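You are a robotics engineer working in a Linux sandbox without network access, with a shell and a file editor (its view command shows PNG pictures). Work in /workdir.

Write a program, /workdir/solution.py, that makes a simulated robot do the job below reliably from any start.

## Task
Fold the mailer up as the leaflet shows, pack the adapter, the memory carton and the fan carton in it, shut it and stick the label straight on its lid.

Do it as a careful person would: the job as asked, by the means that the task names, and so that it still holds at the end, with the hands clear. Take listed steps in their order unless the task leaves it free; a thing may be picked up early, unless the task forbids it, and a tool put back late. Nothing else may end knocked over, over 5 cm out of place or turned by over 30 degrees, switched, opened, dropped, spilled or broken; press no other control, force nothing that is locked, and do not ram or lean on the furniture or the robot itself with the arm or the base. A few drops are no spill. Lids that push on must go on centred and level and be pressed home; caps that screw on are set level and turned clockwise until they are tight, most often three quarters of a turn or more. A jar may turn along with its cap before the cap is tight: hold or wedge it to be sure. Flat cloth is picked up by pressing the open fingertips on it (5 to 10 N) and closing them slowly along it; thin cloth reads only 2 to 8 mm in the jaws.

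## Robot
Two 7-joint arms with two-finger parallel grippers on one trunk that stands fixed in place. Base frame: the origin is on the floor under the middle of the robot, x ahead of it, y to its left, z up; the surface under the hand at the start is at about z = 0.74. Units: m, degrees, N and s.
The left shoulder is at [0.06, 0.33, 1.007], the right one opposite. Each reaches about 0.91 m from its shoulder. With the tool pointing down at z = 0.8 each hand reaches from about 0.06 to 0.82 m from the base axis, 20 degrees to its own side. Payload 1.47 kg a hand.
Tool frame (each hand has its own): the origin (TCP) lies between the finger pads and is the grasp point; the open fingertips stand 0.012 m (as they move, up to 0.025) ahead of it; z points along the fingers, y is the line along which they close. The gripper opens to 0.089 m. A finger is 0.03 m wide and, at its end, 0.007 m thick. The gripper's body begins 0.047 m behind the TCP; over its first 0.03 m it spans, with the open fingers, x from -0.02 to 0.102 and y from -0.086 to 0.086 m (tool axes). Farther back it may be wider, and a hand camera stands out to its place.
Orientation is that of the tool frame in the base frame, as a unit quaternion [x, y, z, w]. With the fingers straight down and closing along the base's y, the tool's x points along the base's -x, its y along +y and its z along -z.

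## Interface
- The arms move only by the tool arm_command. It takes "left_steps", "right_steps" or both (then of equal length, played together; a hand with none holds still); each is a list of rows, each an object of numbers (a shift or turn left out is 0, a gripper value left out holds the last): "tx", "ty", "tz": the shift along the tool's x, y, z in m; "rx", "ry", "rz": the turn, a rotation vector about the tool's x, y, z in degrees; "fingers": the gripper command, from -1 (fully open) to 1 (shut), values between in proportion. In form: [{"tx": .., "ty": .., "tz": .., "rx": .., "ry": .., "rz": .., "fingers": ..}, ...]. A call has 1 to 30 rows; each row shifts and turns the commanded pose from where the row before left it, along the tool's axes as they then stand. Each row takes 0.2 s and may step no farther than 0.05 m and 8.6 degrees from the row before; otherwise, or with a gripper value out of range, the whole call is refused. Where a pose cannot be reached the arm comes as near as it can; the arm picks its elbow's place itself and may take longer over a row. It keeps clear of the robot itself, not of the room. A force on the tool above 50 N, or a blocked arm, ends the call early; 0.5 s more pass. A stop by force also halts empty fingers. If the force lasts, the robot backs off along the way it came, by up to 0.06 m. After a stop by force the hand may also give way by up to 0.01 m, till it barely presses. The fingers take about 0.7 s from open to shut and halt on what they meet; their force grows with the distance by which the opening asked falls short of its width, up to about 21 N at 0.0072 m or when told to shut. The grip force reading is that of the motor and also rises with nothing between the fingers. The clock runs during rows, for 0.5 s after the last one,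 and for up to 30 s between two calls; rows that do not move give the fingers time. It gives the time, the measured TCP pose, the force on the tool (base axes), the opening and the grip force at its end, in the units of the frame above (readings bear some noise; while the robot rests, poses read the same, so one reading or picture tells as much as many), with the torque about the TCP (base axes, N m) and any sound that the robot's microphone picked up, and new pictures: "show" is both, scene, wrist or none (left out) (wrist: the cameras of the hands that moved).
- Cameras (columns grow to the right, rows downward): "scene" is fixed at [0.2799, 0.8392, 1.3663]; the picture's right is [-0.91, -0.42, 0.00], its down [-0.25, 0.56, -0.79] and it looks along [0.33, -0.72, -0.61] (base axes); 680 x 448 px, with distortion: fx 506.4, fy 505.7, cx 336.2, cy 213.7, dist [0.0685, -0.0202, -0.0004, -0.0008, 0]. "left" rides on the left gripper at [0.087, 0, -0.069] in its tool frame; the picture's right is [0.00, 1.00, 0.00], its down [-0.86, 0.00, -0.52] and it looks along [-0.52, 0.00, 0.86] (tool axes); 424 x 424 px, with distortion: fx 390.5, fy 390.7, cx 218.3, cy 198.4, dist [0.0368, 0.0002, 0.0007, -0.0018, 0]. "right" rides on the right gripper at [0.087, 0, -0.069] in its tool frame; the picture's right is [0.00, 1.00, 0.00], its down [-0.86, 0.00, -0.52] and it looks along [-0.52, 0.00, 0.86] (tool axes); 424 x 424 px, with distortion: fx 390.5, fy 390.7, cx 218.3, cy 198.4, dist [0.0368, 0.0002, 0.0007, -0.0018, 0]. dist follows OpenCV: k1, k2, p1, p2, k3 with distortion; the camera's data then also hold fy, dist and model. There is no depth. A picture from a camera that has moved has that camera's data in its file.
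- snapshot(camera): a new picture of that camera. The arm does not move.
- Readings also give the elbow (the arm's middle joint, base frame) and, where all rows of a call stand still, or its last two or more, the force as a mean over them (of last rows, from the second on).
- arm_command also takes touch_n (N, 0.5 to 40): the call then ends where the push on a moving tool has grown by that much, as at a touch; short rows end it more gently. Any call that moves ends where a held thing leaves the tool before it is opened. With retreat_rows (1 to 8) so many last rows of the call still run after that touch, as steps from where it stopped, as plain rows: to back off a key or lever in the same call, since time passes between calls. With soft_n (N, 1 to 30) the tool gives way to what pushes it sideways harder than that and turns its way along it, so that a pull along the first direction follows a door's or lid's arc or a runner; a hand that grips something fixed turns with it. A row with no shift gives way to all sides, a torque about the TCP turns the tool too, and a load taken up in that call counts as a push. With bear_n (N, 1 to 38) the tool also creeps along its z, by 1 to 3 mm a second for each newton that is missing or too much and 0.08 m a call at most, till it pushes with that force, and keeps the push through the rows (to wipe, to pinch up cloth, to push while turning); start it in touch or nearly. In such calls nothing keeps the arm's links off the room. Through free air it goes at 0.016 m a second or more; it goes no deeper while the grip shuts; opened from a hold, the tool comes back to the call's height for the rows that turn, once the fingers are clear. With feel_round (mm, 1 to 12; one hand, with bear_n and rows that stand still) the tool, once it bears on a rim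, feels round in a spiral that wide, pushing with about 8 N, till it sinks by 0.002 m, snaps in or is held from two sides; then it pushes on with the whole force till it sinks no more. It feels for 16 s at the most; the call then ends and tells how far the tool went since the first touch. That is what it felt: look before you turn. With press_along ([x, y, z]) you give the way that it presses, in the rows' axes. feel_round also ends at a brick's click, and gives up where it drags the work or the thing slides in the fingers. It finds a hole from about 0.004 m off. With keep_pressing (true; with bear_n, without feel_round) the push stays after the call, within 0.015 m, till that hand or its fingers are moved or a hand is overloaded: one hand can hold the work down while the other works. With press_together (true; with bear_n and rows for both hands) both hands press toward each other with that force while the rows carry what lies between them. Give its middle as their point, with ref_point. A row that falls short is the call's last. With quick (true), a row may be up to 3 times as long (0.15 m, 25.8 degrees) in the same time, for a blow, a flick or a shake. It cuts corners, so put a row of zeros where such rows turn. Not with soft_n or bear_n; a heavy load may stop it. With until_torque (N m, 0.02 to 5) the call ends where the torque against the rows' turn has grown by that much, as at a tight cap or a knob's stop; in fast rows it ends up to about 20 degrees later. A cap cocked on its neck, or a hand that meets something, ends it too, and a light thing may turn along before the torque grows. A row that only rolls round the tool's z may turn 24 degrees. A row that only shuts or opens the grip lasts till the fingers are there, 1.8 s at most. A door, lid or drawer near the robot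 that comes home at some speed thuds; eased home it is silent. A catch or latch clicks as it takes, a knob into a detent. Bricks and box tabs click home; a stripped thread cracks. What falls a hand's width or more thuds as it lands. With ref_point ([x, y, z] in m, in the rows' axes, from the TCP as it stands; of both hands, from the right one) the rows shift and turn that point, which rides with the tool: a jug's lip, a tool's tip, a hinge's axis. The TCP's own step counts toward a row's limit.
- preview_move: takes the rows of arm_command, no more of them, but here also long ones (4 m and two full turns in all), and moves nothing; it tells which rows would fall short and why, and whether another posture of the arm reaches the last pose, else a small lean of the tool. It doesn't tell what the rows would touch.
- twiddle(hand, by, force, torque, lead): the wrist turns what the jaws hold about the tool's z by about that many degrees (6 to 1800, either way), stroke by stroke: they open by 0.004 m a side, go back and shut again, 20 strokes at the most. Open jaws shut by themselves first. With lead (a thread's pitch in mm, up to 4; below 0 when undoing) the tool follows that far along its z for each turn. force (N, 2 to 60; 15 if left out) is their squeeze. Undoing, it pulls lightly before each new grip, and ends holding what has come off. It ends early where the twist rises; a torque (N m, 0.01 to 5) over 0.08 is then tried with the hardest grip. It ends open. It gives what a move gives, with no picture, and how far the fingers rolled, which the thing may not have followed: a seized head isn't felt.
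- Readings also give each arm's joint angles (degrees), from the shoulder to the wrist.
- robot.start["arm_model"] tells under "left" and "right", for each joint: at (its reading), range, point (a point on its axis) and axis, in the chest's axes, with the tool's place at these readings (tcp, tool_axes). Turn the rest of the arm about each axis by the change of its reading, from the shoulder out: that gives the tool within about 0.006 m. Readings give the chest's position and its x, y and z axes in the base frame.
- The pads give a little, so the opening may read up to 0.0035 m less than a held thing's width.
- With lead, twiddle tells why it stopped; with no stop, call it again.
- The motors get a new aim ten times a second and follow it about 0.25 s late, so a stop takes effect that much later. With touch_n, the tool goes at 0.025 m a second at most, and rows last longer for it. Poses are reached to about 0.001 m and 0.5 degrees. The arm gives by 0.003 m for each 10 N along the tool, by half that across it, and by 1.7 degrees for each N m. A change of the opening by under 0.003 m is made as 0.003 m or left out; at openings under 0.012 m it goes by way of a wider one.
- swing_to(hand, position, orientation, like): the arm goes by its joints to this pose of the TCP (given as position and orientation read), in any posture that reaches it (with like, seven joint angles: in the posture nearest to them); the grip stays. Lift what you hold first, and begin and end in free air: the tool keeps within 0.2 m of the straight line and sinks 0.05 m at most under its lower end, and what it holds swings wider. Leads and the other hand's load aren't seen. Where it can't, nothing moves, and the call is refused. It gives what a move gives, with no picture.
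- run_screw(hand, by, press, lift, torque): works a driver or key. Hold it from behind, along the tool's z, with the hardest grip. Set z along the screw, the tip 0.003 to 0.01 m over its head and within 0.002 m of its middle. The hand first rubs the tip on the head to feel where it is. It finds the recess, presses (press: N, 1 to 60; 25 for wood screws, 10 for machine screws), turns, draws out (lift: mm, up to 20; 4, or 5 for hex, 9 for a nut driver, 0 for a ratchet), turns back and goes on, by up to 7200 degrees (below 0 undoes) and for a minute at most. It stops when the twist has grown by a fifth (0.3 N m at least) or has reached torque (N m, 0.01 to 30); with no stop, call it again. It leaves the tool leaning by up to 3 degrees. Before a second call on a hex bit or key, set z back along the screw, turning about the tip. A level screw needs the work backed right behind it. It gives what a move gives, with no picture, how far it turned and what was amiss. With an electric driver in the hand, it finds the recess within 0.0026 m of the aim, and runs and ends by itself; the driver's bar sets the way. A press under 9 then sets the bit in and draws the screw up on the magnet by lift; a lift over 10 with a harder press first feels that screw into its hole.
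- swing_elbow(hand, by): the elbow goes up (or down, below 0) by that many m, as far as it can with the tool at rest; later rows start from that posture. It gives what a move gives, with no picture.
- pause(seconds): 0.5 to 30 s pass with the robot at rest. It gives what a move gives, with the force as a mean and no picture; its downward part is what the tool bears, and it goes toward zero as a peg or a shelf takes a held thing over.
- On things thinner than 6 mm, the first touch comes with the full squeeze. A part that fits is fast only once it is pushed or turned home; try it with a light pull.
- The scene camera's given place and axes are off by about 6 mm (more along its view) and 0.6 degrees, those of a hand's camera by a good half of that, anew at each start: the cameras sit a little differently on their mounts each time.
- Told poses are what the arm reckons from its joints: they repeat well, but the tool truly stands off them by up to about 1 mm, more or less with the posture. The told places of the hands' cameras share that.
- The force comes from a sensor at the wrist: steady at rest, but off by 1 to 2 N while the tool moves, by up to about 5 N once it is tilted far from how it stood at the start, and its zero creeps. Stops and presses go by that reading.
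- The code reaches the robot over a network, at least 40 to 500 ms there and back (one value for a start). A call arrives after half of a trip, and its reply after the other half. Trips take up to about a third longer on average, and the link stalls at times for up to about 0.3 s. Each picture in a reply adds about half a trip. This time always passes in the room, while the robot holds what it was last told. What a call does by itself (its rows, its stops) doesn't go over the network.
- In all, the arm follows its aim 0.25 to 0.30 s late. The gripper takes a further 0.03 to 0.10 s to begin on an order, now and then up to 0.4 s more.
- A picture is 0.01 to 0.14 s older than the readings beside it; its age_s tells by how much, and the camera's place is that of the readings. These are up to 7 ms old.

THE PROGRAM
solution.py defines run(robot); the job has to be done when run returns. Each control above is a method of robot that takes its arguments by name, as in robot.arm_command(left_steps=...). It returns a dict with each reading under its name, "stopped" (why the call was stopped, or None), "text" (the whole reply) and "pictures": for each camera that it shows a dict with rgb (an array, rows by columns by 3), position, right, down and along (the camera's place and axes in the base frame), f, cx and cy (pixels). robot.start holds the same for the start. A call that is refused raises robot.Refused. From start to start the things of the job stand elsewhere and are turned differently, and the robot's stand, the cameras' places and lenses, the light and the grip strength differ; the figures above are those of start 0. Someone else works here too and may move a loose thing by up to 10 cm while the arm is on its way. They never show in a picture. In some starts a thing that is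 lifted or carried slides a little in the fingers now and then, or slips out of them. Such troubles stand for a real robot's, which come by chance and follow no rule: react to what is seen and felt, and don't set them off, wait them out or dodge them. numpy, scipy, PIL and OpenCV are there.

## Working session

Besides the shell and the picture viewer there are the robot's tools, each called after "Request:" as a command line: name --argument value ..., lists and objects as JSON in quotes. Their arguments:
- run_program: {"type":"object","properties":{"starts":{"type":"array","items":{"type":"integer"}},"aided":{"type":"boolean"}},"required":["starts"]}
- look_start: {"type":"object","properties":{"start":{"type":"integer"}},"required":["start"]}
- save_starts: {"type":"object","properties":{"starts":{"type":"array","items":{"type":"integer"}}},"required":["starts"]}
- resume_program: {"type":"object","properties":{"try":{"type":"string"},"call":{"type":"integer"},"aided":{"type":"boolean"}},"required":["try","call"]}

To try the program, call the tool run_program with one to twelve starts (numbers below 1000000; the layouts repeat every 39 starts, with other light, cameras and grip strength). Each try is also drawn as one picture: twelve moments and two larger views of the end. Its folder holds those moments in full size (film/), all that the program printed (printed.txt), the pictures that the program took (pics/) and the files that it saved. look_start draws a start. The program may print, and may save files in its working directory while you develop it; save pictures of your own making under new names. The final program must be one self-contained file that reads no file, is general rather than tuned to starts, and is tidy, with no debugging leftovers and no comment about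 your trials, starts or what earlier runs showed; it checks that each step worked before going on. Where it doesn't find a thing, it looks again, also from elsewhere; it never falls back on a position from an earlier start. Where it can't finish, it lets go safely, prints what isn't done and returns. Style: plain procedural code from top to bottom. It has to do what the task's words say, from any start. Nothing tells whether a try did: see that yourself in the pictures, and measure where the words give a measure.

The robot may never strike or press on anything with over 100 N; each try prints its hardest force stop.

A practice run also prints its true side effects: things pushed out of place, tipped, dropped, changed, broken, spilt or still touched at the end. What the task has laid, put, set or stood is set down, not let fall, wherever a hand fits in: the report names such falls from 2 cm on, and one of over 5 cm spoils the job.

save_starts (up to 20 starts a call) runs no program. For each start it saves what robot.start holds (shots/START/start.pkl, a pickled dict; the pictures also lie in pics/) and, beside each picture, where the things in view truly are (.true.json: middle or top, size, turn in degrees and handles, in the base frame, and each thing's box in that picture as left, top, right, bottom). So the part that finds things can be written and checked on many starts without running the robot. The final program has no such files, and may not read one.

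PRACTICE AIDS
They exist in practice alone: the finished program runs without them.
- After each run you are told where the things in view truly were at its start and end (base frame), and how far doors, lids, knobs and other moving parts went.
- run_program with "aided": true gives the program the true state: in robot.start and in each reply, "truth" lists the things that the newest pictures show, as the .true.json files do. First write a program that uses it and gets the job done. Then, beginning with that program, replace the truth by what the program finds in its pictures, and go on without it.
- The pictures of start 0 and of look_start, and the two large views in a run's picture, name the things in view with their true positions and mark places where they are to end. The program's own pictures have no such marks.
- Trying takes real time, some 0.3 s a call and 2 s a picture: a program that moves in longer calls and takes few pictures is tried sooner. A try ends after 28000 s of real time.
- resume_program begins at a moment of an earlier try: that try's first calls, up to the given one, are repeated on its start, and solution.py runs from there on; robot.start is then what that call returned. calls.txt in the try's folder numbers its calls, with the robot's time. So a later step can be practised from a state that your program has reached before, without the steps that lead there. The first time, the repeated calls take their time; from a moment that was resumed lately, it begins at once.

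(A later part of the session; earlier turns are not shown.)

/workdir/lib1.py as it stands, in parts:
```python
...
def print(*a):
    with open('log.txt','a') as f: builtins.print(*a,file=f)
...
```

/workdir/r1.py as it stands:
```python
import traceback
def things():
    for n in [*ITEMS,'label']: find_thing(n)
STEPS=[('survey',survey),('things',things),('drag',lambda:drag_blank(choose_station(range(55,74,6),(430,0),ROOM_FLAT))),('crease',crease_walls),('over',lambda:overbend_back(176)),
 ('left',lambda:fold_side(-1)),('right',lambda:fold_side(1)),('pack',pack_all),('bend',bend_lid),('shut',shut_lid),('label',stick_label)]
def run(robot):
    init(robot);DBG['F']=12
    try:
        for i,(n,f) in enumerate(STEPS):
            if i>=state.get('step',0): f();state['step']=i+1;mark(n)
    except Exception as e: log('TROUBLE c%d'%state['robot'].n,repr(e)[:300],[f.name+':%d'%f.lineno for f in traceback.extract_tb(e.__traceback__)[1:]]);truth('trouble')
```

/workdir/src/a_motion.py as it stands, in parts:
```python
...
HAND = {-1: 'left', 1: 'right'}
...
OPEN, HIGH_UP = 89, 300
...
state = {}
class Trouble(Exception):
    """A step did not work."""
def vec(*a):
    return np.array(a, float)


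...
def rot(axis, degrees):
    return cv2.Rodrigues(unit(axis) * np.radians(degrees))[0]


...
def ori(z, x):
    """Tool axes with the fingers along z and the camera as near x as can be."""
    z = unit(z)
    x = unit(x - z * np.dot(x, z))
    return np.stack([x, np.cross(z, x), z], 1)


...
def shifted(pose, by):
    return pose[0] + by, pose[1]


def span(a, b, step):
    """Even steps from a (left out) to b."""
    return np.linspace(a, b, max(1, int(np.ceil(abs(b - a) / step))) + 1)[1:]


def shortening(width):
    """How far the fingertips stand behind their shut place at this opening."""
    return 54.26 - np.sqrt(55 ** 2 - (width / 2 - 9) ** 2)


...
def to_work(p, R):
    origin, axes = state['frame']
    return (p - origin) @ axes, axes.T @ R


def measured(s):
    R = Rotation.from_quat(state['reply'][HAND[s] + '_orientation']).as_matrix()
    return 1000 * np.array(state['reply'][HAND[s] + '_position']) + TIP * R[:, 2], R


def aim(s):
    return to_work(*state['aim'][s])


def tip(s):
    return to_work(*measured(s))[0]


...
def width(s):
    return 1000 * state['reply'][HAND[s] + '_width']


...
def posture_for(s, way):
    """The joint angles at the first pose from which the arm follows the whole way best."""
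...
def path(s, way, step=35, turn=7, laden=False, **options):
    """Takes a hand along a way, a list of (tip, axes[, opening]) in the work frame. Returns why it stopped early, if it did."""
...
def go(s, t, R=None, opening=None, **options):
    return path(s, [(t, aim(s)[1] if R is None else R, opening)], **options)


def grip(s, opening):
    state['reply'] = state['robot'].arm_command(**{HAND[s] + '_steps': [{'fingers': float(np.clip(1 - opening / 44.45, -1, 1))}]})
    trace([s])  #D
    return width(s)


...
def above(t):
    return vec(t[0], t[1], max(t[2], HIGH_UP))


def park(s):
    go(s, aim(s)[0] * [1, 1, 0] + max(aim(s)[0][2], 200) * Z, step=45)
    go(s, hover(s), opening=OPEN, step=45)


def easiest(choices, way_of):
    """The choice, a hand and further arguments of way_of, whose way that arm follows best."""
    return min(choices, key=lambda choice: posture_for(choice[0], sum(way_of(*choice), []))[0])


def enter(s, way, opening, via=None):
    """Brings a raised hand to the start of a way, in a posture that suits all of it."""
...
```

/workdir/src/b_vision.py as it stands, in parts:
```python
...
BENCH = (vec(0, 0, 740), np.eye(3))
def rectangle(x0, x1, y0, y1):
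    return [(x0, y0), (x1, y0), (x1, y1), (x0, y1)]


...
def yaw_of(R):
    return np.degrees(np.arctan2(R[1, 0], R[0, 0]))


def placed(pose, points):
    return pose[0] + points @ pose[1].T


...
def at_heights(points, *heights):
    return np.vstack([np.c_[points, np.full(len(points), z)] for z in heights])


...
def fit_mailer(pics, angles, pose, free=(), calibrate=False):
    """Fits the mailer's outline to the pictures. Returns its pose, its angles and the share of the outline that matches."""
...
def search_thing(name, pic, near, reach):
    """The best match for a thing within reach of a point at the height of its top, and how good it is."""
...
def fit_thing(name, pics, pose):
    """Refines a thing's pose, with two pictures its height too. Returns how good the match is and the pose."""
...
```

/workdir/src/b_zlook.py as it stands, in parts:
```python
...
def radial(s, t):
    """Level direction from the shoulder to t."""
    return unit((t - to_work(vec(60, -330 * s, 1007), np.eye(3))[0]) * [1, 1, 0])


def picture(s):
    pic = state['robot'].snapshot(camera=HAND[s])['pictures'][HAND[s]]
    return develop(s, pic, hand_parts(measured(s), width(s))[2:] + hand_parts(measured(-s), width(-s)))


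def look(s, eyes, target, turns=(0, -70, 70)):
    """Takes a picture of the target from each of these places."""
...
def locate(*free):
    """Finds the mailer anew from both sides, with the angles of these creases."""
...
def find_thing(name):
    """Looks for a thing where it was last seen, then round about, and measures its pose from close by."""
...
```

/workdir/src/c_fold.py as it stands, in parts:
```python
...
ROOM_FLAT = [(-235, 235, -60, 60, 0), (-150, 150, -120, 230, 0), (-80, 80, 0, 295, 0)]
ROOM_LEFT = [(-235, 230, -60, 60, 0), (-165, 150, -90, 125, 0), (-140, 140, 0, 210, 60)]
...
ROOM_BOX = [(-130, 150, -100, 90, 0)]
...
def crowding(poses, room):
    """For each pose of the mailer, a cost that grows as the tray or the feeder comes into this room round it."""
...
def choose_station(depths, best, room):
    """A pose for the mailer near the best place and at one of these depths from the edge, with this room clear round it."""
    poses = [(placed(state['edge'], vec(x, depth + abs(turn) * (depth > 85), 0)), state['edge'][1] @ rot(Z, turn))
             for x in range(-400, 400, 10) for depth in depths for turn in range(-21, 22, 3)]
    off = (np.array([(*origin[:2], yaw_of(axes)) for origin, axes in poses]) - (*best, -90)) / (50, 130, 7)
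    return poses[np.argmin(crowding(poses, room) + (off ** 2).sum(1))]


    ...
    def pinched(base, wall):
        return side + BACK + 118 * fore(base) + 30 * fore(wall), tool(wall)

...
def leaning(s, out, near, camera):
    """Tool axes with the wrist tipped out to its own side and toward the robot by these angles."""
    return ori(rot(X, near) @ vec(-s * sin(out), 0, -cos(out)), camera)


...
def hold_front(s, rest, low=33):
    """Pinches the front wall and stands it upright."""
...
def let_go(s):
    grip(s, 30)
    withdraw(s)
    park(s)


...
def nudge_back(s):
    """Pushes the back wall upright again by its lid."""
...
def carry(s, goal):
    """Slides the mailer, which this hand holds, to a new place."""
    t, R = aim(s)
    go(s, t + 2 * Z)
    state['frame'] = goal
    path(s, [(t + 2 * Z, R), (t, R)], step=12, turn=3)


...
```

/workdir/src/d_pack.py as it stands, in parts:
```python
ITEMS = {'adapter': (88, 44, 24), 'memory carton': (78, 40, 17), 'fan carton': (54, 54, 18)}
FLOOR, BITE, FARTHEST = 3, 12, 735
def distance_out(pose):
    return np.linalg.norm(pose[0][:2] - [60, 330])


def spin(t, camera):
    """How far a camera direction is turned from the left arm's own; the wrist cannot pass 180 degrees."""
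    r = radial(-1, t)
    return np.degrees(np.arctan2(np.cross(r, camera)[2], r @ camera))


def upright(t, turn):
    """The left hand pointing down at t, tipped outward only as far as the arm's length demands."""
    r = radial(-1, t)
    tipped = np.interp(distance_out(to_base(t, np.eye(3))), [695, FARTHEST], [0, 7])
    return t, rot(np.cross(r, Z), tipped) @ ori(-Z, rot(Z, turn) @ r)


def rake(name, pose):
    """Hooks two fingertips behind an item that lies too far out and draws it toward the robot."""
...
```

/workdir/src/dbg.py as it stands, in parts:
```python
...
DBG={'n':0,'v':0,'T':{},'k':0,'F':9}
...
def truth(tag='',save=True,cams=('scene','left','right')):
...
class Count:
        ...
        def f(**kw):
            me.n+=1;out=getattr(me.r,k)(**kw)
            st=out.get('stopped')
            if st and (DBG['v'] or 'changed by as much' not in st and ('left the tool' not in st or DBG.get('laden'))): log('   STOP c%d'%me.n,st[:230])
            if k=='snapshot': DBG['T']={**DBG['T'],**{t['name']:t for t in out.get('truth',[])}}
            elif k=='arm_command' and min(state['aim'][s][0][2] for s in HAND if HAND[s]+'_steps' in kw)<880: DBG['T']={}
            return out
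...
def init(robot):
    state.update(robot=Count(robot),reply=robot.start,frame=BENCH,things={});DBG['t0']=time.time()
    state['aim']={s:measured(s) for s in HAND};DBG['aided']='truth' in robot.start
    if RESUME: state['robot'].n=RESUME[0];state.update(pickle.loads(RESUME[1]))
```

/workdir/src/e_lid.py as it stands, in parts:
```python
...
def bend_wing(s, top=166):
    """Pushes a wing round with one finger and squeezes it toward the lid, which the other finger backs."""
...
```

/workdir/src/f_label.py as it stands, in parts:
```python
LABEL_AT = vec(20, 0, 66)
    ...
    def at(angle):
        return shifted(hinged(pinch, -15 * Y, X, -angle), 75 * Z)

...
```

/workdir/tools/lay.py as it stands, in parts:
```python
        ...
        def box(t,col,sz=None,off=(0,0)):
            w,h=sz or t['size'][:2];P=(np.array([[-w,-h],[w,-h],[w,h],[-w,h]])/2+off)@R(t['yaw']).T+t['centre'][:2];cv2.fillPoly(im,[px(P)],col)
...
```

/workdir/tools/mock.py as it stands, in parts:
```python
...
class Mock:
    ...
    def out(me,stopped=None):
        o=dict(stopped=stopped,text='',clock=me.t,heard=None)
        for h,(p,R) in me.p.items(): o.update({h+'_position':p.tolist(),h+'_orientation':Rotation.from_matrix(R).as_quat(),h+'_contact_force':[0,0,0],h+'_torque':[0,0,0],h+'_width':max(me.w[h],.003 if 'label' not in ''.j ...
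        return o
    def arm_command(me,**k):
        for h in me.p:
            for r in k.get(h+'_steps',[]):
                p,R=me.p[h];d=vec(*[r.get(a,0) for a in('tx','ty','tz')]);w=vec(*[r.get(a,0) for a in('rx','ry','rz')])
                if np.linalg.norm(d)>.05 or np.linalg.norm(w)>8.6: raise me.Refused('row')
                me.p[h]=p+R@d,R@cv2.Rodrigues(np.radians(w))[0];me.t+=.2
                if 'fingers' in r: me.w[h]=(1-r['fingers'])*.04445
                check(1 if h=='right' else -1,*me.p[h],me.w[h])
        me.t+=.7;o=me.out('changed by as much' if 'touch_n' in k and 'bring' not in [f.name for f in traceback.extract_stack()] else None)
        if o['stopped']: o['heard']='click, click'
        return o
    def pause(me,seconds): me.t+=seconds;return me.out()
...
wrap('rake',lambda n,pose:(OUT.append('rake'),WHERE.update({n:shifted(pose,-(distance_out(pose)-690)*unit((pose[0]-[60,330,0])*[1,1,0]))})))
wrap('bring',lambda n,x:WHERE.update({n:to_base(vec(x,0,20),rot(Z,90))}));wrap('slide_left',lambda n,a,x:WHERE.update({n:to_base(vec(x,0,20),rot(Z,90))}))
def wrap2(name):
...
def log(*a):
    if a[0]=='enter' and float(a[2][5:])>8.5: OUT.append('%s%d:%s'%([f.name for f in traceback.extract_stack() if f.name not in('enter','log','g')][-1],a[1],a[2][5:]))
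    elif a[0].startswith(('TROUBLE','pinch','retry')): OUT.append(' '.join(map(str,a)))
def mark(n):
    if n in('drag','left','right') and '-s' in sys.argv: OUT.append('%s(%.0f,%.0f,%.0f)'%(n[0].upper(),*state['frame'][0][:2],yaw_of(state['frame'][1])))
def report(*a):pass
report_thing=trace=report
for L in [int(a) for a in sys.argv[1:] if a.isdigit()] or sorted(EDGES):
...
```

```bash
cd /workdir && ./ed <<'E'
@a_
    """Takes a hand along a way, a list of (tip, axes[, opening]) in the work frame. Returns why it stopped early, if it did."""
=>
    """Takes a hand along a way, a list of (tip, axes[, opening]) in the work frame. Returns whether a touch ended it."""
@a_
        if stopped and 'left the tool' in stopped and not laden: ... return None
=>
        if stopped and 'left the tool' in stopped:
            if laden:
                raise Trouble('a thing slipped out of the fingers')
            rest = poses[int((re.findall(r'row (\d+)', stopped) or [len(rows)])[0]) - 1:]
            return path(s, [(*to_work(*pose[:2]), *pose[2:]) for pose in rest], step, turn, **options)
        if stopped:
            if 'as much as was asked' not in stopped:
                raise Trouble('a hand met something')
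            return True
        poses = poses[30:]
    return False
@a_
def pin(s, t, R, opening, push, via=None): ... END
=>
def press(s, t, push, level=False):
    """Presses down at t and keeps pressing; with level, the hand rolls till both fingers bear."""
    go(s, t + 8 * Z)
    if not go(s, t - 15 * Z, touch_n=4):
        raise Trouble('the fingers felt no card')
    twist = 0
    for _ in range(4 if level else 1):
        state['reply'] = state['robot'].arm_command(**{HAND[s] + '_steps': [{'rx': 2 * twist}] + [{}] * 5}, bear_n=push,
                                                    keep_pressing=True, press_along=(-Z @ aim(s)[1]).tolist())
        state['aim'][s] = measured(s)
        if state['reply']['stopped']:
            raise Trouble('the card gave way under the fingers')
        twist = float(state['reply'][HAND[s] + '_torque'] @ state['aim'][s][1][:, 0])


def withdraw(s, distance=70):
    t, R = aim(s)
    go(s, t - distance * R[:, 2])
    state['aim'][s] = measured(s)

@c_
def drag_blank(goal):
    """Slides the flat blank under two fingertips to the bench's edge."""
    for _ in range(5):
=>
def pin(s, t, R, opening, push):
    """Holds the mailer down at t with the fingertips."""
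    t = t + R[:, 2] * shortening(opening)
    enter(s, [(t - 70 * R[:, 2], R), (t, R)], opening)
    confirm(-s)
    press(s, t, push, opening > 50)


def drag_blank():
    """Slides the flat blank under two fingertips to the bench's edge."""
    goal = choose_station(range(55, 74, 6), (430, 0), ROOM_FLAT)
    for _ in range(6):
        locate()
@c_
        park(s)
        locate()
    raise
=>
        park(s)
    raise
@c_
    s, = easiest([(-1,), (1,)], crease_way)
=>
    drag_blank()
    s, = easiest([(-1,), (1,)], crease_way)
@c_
    grip(s, 0)
    log('crease', s, 'w%.1f' % width(s))  #D
=>
    pinch(s)
@c_
def crease_way(s):
=>
def pinch(s):
    if not 1.5 < grip(s, 0) < 6:
        raise Trouble('the fingers missed the card')


def crease_way(s):
@c_
    locate('front', 'back')
=>
    check_creases({'front': 45, 'back': 20})
@c_
    locate('front', 'back', ('back ear', -1), ('back ear', 1))
=>
    check_creases({'front': 35, 'back': 88, ('back ear', -1): -70, ('back ear', 1): -70})
@c_
def overbend_back(top):
=>
def overbend_back():
@c_
(top - 10, top - 4, top):
=>
(166, 171, 175):
@c_
    truth('swept', 0)  #D
    path(s, slide)
    truth('slid', 1)  #D
=>
    path(s, slide)
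@c_
    truth('top', 0)  #D
    path
=>
    path
@c_
    path(s, way)
    grip(s, 0)
    path(s, [at(a) for a in span(rest, 90, 4)])
=>
    confirm(-s)
    path(s, way)
    pinch(s)
    path(s, [at(a) for a in span(rest, 90, 4)])
@c_
    truth('held', 0)  #D
=>
    confirm(s, front=90)
@c_
    truth('ears', 0)  #D
    if s < 0:
        nudge_back(s)
        truth('nudged', 0)  #D
=>
    if s < 0:
        nudge_back(s)
@c_
    locate(('outer', s), 'lid')
=>
    check_creases({('outer', s): 78, 'lid': -20})
@b_z
def unclaimed(pic, name):
=>
def check_creases(least):
    """Finds the mailer anew and checks that these creases stand at these angles or more."""
    locate(*least)
    if any(state['angles'][name] < angle for name, angle in least.items()):
        raise Trouble('the card has sprung back')


def confirm(s, **angles):
    """Checks through the camera of this idle hand that the mailer is where it should be."""
    pose, _, share = fit_mailer([picture(s)], {**state['angles'], **angles}, state['frame'])
    t, R = to_work(*pose)
    DBG.setdefault('cf', []).append('%.1f/%.1f/%.0f' % (np.linalg.norm(t), yaw_of(R), 100 * share))  #D
    if share < 0.45 or np.linalg.norm(t) > 7 or abs(yaw_of(R)) > 3.5:
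        raise Trouble('the mailer has moved')


def unclaimed(pic, name):
@d_
def in_box(name): ... END
=>
def in_box(name):
    """The pose of an item's top, or None if the item is not in the box."""
    pics = look(-1, [vec(-70, -25, 410), vec(30, -25, 410)], vec(0, -20, 0))
    guesses = [search_thing(name, unclaimed(pics[1], name), state['frame'][0] + (FLOOR + ITEMS[name][2] + z) * Z, 70) for z in (0, 20)]
    score, pose = fit_thing(name, pics, max(guesses, key=lambda guess: guess[0])[1])
    report_thing(name, score, pose, pics[1], 1)  #D
    if score < 0.7 or (abs(to_work(*pose)[0]) > (70, 45, 55)).any():
        return None
    state['things'][name] = pose
    return pose


def bring_way(t, camera, inside):
    """Poses down to an item at t and from there into the box."""
    level, first, last = ori(-Z, -Y), spin(t, camera), spin(inside, -Y)
    last = np.clip(last + 360 * np.sign(first) * (abs(last) > 165), -140, 140)
    aside, front = vec(min(t[0], -250), t[1], 60), vec(-230, -20, 60)
    across = [upright(t * [1, 1, 0] + 60 * Z, first), upright(aside, (2 * first + last) / 3),
              upright((aside + front) / 2, (first + 2 * last) / 3), upright(front, last),
              upright(front + [20, 0, 38], last), (vec(inside[0], -10, 98), level)]
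    if (abs(t[:2]) < (85, 58)).all():
        across = [upright(t * [1, 1, 0] + 60 * Z, first)]
    return [upright(t + z * Z, first) for z in (100, 28, 0)], across + [(vec(inside[0], 0, min(86, across[-1][0][2])), level)], [(inside, level)]


def grip_height(name, x, top):
    """Height of the fingertips on an item; near the box's side walls the fingers reach less deep."""
    wide = ITEMS[name][1]
    return max(top - BITE, (22 - 0.55 * max(0, 66 - abs(x) - wide / 2)) * (abs(x) < 85)) - shortening(wide)


def bring(name, pose, set_at):
    """Picks an item up and sets it down in the box."""
    _, wide, high = ITEMS[name]
    centre, axes = to_work(*pose)
    t, inside = vec(*centre[:2], grip_height(name, *centre[::2])), vec(set_at, 0, grip_height(name, set_at, FLOOR + high))
    down, across, into = min((bring_way(t, rot(Z, turn) @ axes[:, 0], inside) for turn in range(0, 360, 90 if name == 'fan carton' and centre[2] < 22 else 180)),
                             key=lambda way: posture_for(-1, sum(way, []))[0] + 50 * (abs(t[0]) < 190) * way[0][0][1][1, 0])
    enter(-1, down + across + into, wide + 18, above(t - max(0, distance_out(pose) - 540) * radial(-1, t)))
    confirm(1)
    score, now = fit_thing(name, [picture(-1)], pose)
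    if score < 0.85: log('pre %.2f' % score, now[0] - pose[0])  #D
    if score < 0.7 or np.linalg.norm(now[0] - pose[0]) > 5:
        raise Trouble(f'the {name} has moved')
    go(-1, *down[1])
    if go(-1, *down[2], touch_n=8) or abs(grip(-1, wide - 4) - wide) > 2.5:
        raise Trouble(f'the fingers did not get round the {name}')
    state['lifted'].add(name)
    path(-1, across, laden=True)
    go(-1, inside, touch_n=5, laden=True)
    if tip(-1)[2] > inside[2] + 2: log('set', tip(-1), inside, '%.1f' % width(-1), state['reply']['left_grasp_force'])  #D
    grip(-1, wide + 6)
    go(-1, inside * [1, 1, 0] + 55 * Z, step=15)


def slide_left(name, start, end):
    """Pushes an item along the box's floor with the shut fingers."""
    half = ITEMS[name][1] / 2
    grip(-1, 0)
    path(-1, [(vec(start + half + 16, 0, z), aim(-1)[1]) for z in (55, np.interp(start + half + 16, [45, 62], [9, 15]))], step=15)
    path(-1, [(vec(end + half + x, 0, z), aim(-1)[1]) for x, z in ((12.5, 9), (20, 12))], step=5)


def corners(name):
    long, wide, _ = vec(*ITEMS[name]) / 2
    return placed(to_work(*state['things'][name]), at_heights(rectangle(-long, long, -wide, wide), 0))


def within_reach(name):
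    """Finds an item on the bench, and draws it nearer or moves the box away from it where the hand could not take it."""
    for _ in range(4):
        pose = find_thing(name)
        if distance_out(pose) > FARTHEST:
            rake(name, pose)
        elif (abs(to_work(*pose)[0][:2]) < (175, 135)).all():
            hold_front(1, 90, 43)
            carry(1, choose_station(range(90, 200, 10), state['frame'][0][:2], ROOM_BOX))
            let_go(1)
            locate()
        else:
            return pose
    raise Trouble(f'the {name} is out of reach')


def pack_next():
    """Packs the next item to the right of those that are in; if the adapter lies out of reach behind the others, it comes last."""
    edge = max([-72] + [corners(name)[:, 0].max() for name in state['packed']])
    order = state.setdefault('order', list(ITEMS)[::-1] if 'order' in state or distance_out(state['things']['adapter']) > FARTHEST else list(ITEMS))
    name, last = order[len(state['packed'])], len(state['packed']) == 2
    half = ITEMS[name][1] / 2
    set_at = min(edge + half + (0.5 if last else np.interp(edge, [-28, -15], [22, 12])), 79 - half)
    pose = name in state['lifted'] and in_box(name)
    if not pose or abs(corners(name)[:, 0]).max() < 62 and abs(to_work(*pose)[1][0, 0]) < 0.4:
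        bring(name, pose or within_reach(name), set_at)
        if not last and set_at + half < 52:
            slide_left(name, set_at, edge + half)
        path(-1, [(aim(-1)[0] * [1, 1, 0] + 80 * Z, aim(-1)[1]), (vec(0, -25, 130), aim(-1)[1])])
        go(-1, *upright(vec(-120, -60, 260), np.clip(spin(vec(0, 0, 0), -Y), -120, 120)), step=45)
        locate()
        if not in_box(name):
            raise Trouble(f'the {name} is not in the box')
        if corners(name)[:, 1].min() < -53:
            raise Trouble(f'the {name} lies in the way of the flap')
    state['packed'].append(name)

@c_
for name, pose in state['things'].items()])
=>
for name, pose in state['things'].items() if name not in state['packed']])
@e_
def bend_lid(): ... locate('lid', 'flap', ('wing', s))
=>
def bend_lid(s):
    """Bends a wing of the upright lid inward, with the left one the flap too."""
    hold_front(-s, 90, 43)
    if state['angles'].get('flap', 0) < 55:
        bend_flap(s, state['angles'].get('flap', 0))
        state['angles']['flap'] = 74
    bend_wing(s)
    state['angles']['wing', s] = 92
    let_go(-s)
    check_creases({'lid': -20, 'flap': 55, ('wing', s): 75})
@e_
def bend_flap(s, top=130):
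=>
def bend_flap(s, rest, top=130):
@e_
np.r_[0, span(0, top, 6)]]
    t, R = way[0]
=>
np.r_[rest, span(rest, top, 6)]]
    t, R = way[0]
@e_
    grip(s, 0)
    path(s, way)
    pause(3)
    path(s, way[:12:-1])
=>
    pinch(s)
    path(s, way)
    pause(3)
    path(s, way[:-11:-1])
@e_
    log('shut', s, camera)  #D
    tip
=>
    tip
@e_
    truth('tipped', 0)  #D
    path
=>
    path
@e_
    state['angles'].update(lid=90, flap=90)
    locate('lid')
=>
    state['angles'].update(lid=90, flap=90)
    check_creases({'lid': 85})
@f_
    truth('over')  #D ... truth('pinned')  #D
=>
    confirm(-1)
    path(1, way, step=8)
    t, R = LABEL_AT + 30 * Y, leaning(-1, 25, 0, Y)
    enter(-1, [(t - 70 * R[:, 2], R), (t, R)], 0, vec(-200, 60, HIGH_UP))
    press(-1, t, 8)
@f_
    truth('end')  #D
=>
    truth('end', 1, ('right',))  #D
E
sed -i 's/\bpinch\b\([^e(]\)/hold\1/g; s/corner_hold/corner_pinch/g; s/pinch$/hold/' src/f_label.py
cat > src/g_run.py <<'E'


def free_hands():
    """Sets down what is held, lets go and raises both hands."""
    for s in sorted(HAND, key=lambda s: -tip(s)[2]):
        state['aim'][s] = measured(s)
        with suppress(Trouble, state['robot'].Refused):
            if tip(s)[2] < 250:
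                if state['reply'][HAND[s] + '_grasp_force'] > 5 and 36 < width(s) < 58:
                    go(s, vec(*tip(s)[:2], 5), touch_n=5)
                grip(s, width(s) + 10)
                withdraw(s)
                go(s, above(aim(s)[0]))


def attempt(step, *arguments):
    """Does a step. After trouble it frees the hands, looks for the mailer again and tries anew."""
    for left in reversed(range(TRIES)):
        try:
            if left < TRIES - 1 and step is not survey:
                locate()
            return step(*arguments)
        except (Trouble, state['robot'].Refused):
            trouble_seen()  #D
            free_hands()
            if not left:
                raise


TRIES = 4
STEPS = [
    ('find the flat mailer', survey),
    *((f'find the {name}', find_thing, name) for name in (*ITEMS, 'label')),
    ('crease the front and back walls', crease_walls),
    ('stand the back wall up', overbend_back),
    *((f'fold the {HAND[s]} side', fold_side, s) for s in HAND),
    *((f'pack the {nth} item', pack_next) for nth in ('first', 'second', 'third')),
    *((f"bend the lid's {HAND[s]} side", bend_lid, s) for s in HAND),
    ('shut the lid', shut_lid),
    ('stick the label on', stick_label),
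]


def run(robot):
    state.clear()
    state.update(robot=robot, reply=robot.start, frame=BENCH, things={}, lifted=set(), packed=[])
    state['aim'] = {s: measured(s) for s in HAND}
    init(robot)  #D
    for done, (_, *step) in enumerate(STEPS):
        if done < state.get('step', 0): continue  #D
        try:
            attempt(*step)
            state['step'] = done + 1; mark(step[0].__name__)  #D
        except (Trouble, robot.Refused) as trouble:
            log('GAVE UP')  #D
            print(f'Stopped: {trouble}. Not done: ' + '; '.join(what for what, *_ in STEPS[done:]) + '.')
            return
    print('The mailer is folded, packed, shut and labelled.')
E
./ed <<'E'
@a_
import re
=>
import re
from contextlib import suppress
@dbg
    state.update(robot=Count(robot),reply=robot.start,frame=BENCH,things={});DBG['t0']=time.time()
=>
    state.update(robot=Count(robot),reply=robot.start,frame=BENCH,things={},lifted=set(),packed=[]);DBG['t0']=time.time()
@dbg
    log('==',name,'c%d'%state['robot'].n)
=>
    if name!='find_thing': log('==',name,'c%d'%state['robot'].n,*DBG.pop('cf',()))
@dbg
def mark(name):
=>
def trouble_seen():
    import sys;e=sys.exc_info()[1]
    log('TROUBLE c%d'%state['robot'].n,str(e)[:200],*[f.name for f in traceback.extract_tb(e.__traceback__)[1:]],*DBG.pop('cf',()));truth('trouble')
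def mark(name):
@dbg
import pickle, time
=>
import pickle, time, traceback
@dbg
'F':9}
=>
'F':12}
E
echo > r1.py; sed -i "s/wrap('bring',lambda n,x:/wrap('bring',lambda n,pose,x:/; s/'changed by as much' if/'changed by as much as was asked' if/; s/'bring' not in \[f.name for f in traceback.extract_stack()\]/not inside('bring','rake')/; s/h+'_width':max(me.w\[h\],/h+'_width':max(me.w[h]+.004*inside('bring'),/; s/('drag','left','right')/('crease_walls','fold_side')/; s/report_thing=trace=report/report_thing=trace=report;TRIES=1/" tools/mock.py; grep -n hold src/f_label.py | head -20; ./mk r1.py; ./mockall | sed 's/hold ([-0-9, ]*) [0-6]\..//' | awk 'NF>1'
```

```text
7:    """The pose, from the middle of the flat label, of fingers that hold one of its front corners."""
11:def peel_way(hold):
12:    """Poses, in the label's frame, that lead to the hold, and poses that peel the label off from its side."""
14:        return shifted(hinged(hold, -15 * Y, X, -angle), 75 * Z)
16:    side = np.sign(hold[0][0])
22:def lay_way(hold):
24:    R = rot(X, -25) @ hold[1]
25:    way = [(LABEL_AT + hinged(hold, 45 * Y, X, -a)[0], R) for a in span(60, 9, 4)]
30:    """The hold with which the right hand peels and lays the label most easily and keeps clear of the box."""
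32:        hold = corner_pinch(corner, slant, camera)
33:        way = [(placed(label, t), label[1] @ R) for t, R in sum(peel_way(hold), [])]
36:        return posture_for(1, way + sum(lay_way(hold), []))[0] + max(corner * slant / 20, -corner * slant / 8) + max(0, (80 - gap) / 8) ** 2
39:    log('hold', how, '%.1f' % cost(*how))  #D
44:    """Takes the label off its feeder with the right hand. Returns the hold."""
46:    hold = choose_pinch(label)
47:    lead_in, peel, lift = ([(placed(label, t), label[1] @ R) for t, R in way] for way in peel_way(hold))
48:    enter(1, lead_in + peel + lift + sum(lay_way(hold), []), 24, lead_in[0][0] + 60 * Z)
56:    return hold
The mailer is folded, packed, shut and labelled.
The mailer is folded, packed, shut and labelled.
1 roll_side:hand/feeder=11
The mailer is folded, packed, shut and labelled.
The mailer is folded, packed, shut and labelled.
3 rake rake-1:8.6 rake
The mailer is folded, packed, shut and labelled.
4 look:arms=21 fold_side:card/feeder=-2
The mailer is folded, packed, shut and labelled.
The mailer is folded, packed, shut and labelled.
The mailer is folded, packed, shut and labelled.
7 rake-1:8.7 rake stick_label:arms=-10
The mailer is folded, packed, shut and labelled.
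8 press:hand/feeder=2 overbend_back:hand/feeder=-1
The mailer is folded, packed, shut and labelled.
The mailer is folded, packed, shut and labelled.
10 fold_ear:hand/item=12
The mailer is folded, packed, shut and labelled.
The mailer is folded, packed, shut and labelled.
The mailer is folded, packed, shut and labelled.
The mailer is folded, packed, shut and labelled.
The mailer is folded, packed, shut and labelled.
The mailer is folded, packed, shut and labelled.
16 rake
The mailer is folded, packed, shut and labelled.
17 look:arms=-5
The mailer is folded, packed, shut and labelled.
The mailer is folded, packed, shut and labelled.
19 fold_ear1:9.0
The mailer is folded, packed, shut and labelled.
20 fold_side:card/feeder=1
The mailer is folded, packed, shut and labelled.
21 overbend_back1:10.7 overbend_back:ik1=0
The mailer is folded, packed, shut and labelled.
The mailer is folded, packed, shut and labelled.
23 overbend_back:hand/feeder=10
The mailer is folded, packed, shut and labelled.
24 nudge_back:ik-1=0 roll_side:hand/feeder=7
The mailer is folded, packed, shut and labelled.
The mailer is folded, packed, shut and labelled.
26 roll_side:hand/feeder=11
The mailer is folded, packed, shut and labelled.
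The mailer is folded, packed, shut and labelled.
28 hold_front1:11.2
The mailer is folded, packed, shut and labelled.
The mailer is folded, packed, shut and labelled.
The mailer is folded, packed, shut and labelled.
31 stick_label:arms=-62
The mailer is folded, packed, shut and labelled.
The mailer is folded, packed, shut and labelled.
The mailer is folded, packed, shut and labelled.
The mailer is folded, packed, shut and labelled.
The mailer is folded, packed, shut and labelled.
The mailer is folded, packed, shut and labelled.
The mailer is folded, packed, shut and labelled.
```

```bash
cd /workdir && sed -i "s/| awk 'NF>1'/| grep -v '^The mailer'| sed 's\/hold ([-0-9, ]*) [0-6]\\\\.. \*$\/\/' | awk 'NF>1'/" mockall && ./ed <<'E'
@c_
(490, 0), ROOM_LEFT + ROOM_OVER[1]))
=>
(490, 0), ROOM_LEFT))
@c_
(-140, 140, 0, 210, 60)]
=>
(0, 240, -75, 100, 35), (-140, 140, 0, 210, 60)]
@c_
ROOM_OVER = {-1: [(0, 330, -20, 40, 50), (0, 275, -75, 100, 35)], 1: [(0, 200, 180, 280, 50)]}
=>
ROOM_SWEEP = [(0, 200, 180, 280, 50)]
@c_
crowding([state['frame']], ROOM_OVER[s])[0])
=>
(s > 0) * crowding([state['frame']], ROOM_SWEEP)[0])
@c_
vec(-192 * s, 10, 3), leaning(-s, 15, 0, -s * X), 70, 14)
=>
vec(-205 * s, 10, 3), ori(-Z, -s * X), 70, 14)
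@c_
def fold_ear(s, end, top=160):
    """Turns an ear in and presses it nearly flat to its wall; end is 1 at the back and -1 at the front."""
=>
def ear_way(s, end, top=160):
    """Poses that turn an ear in till it is nearly flat to its wall, and poses that let it spring back; end is 1 at the back."""
@c_
    lead_in = [(t + [30 * s, 0, 170], R), (t, R)] ... go(s, vec(180 * s, 100, 200))
=>
    sweep = [(t + [30 * s, 0, 170], R), (t, R)] + [at(a) for a in np.r_[0, span(0, top, 6)]]
    return sweep, [at(a) for a in span(top, 70, 10)] + [shifted(at(70), [20 * s, -20 * (end > 0), 110])]


def fold_ears(s):
    """Turns both ears of a side in. On the first side it then pushes the back wall upright again by its lid."""
    R = leaning(s, 25, 10, s * X)
    behind = [(vec(s * x, y, z), R) for x, y, z in ((180, 0, 130), (180, 135, 130), (120, 135, 125), (120, 90, 125)) if s < 0]
    enter(s, sum(ear_way(s, 1) + ear_way(s, -1), []) + behind, 0)
    for end in (1, -1):
        sweep, back = ear_way(s, end)
        path(s, sweep[:2])
        path(s, sweep[2:])
        pause(3)
        path(s, back[:-1])
        path(s, back[-1:])
    if behind:
        path(s, behind)
        go(s, vec(120 * s, 76, 125), step=3)
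        go(s, vec(120 * s, 100, 125), step=8)
        go(s, vec(180 * s, 100, 200))
    park(s)
@c_
    fold_ear(s, 1) ... park(s)
=>
    fold_ears(s)
@f_
leaning(-1, 25, 0, Y)
=>
leaning(-1, 22, -8, Y)
E
./mk r1.py; ./mockall
```

```text
1 crease_walls:ik1=0 roll_side:hand/feeder=11
3 rake rake-1:8.6 rake
4 look:arms=21 press:hand/feeder=1 fold_side:card/feeder=-2
7 rake-1:8.7 rake stick_label:arms=12
10 fold_ears:hand/item=9
16 rake
17 look:arms=-5
19 fold_ears1:9.0
20 press:hand/feeder=3 fold_side:card/feeder=1
22 fold_side:arms=23
24 roll_side:hand/feeder=7
26 roll_side:hand/feeder=11
28 hold_front1:10.7
31 stick_label:arms=-33
32 fold_ears:hand/item=8
38 press:hand/feeder=-1
```

```bash
cd /workdir && ./ed <<'E'
@c_
def crease_way(s):
    side
=>
def crease_way(s, goal):
    side
@c_
    return lift, over, down + [pinched(0, a) for a in np.r_[span(70, 130, 5), span(130, 69, 7)]]
=>
    fold = down + [pinched(0, a) for a in np.r_[span(70, 130, 5), span(130, 69, 7)]]
    return lift, over, fold, [to_work(placed(goal, fold[-1][0]), goal[1] @ fold[-1][1])]
@c_
    s, = easiest([(-1,), (1,)], crease_way)
    lift, over, fold = crease_way(s)
=>
    goal = choose_station(range(90, 150, 10), (490, 0), ROOM_LEFT)
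    s, _ = easiest([(s, goal) for s in HAND], crease_way)
    lift, over, fold, inward = crease_way(s, goal)
@c_
lift + over + fold, 50)
=>
lift + over + fold + inward, 50)
@c_
    carry(s, choose_station(range(90, 150, 10), (490, 0), ROOM_LEFT))
=>
    carry(s, goal)
E
./mk r1.py; python3 tools/mock.py 1 28; rm -rf src_bak1 src_bak2; cp -r src src_bak3
```

```text
The mailer is folded, packed, shut and labelled.
1 crease_walls:ik1=0 roll_side:hand/feeder=11
The mailer is folded, packed, shut and labelled.
28 hold_front1:10.7
```

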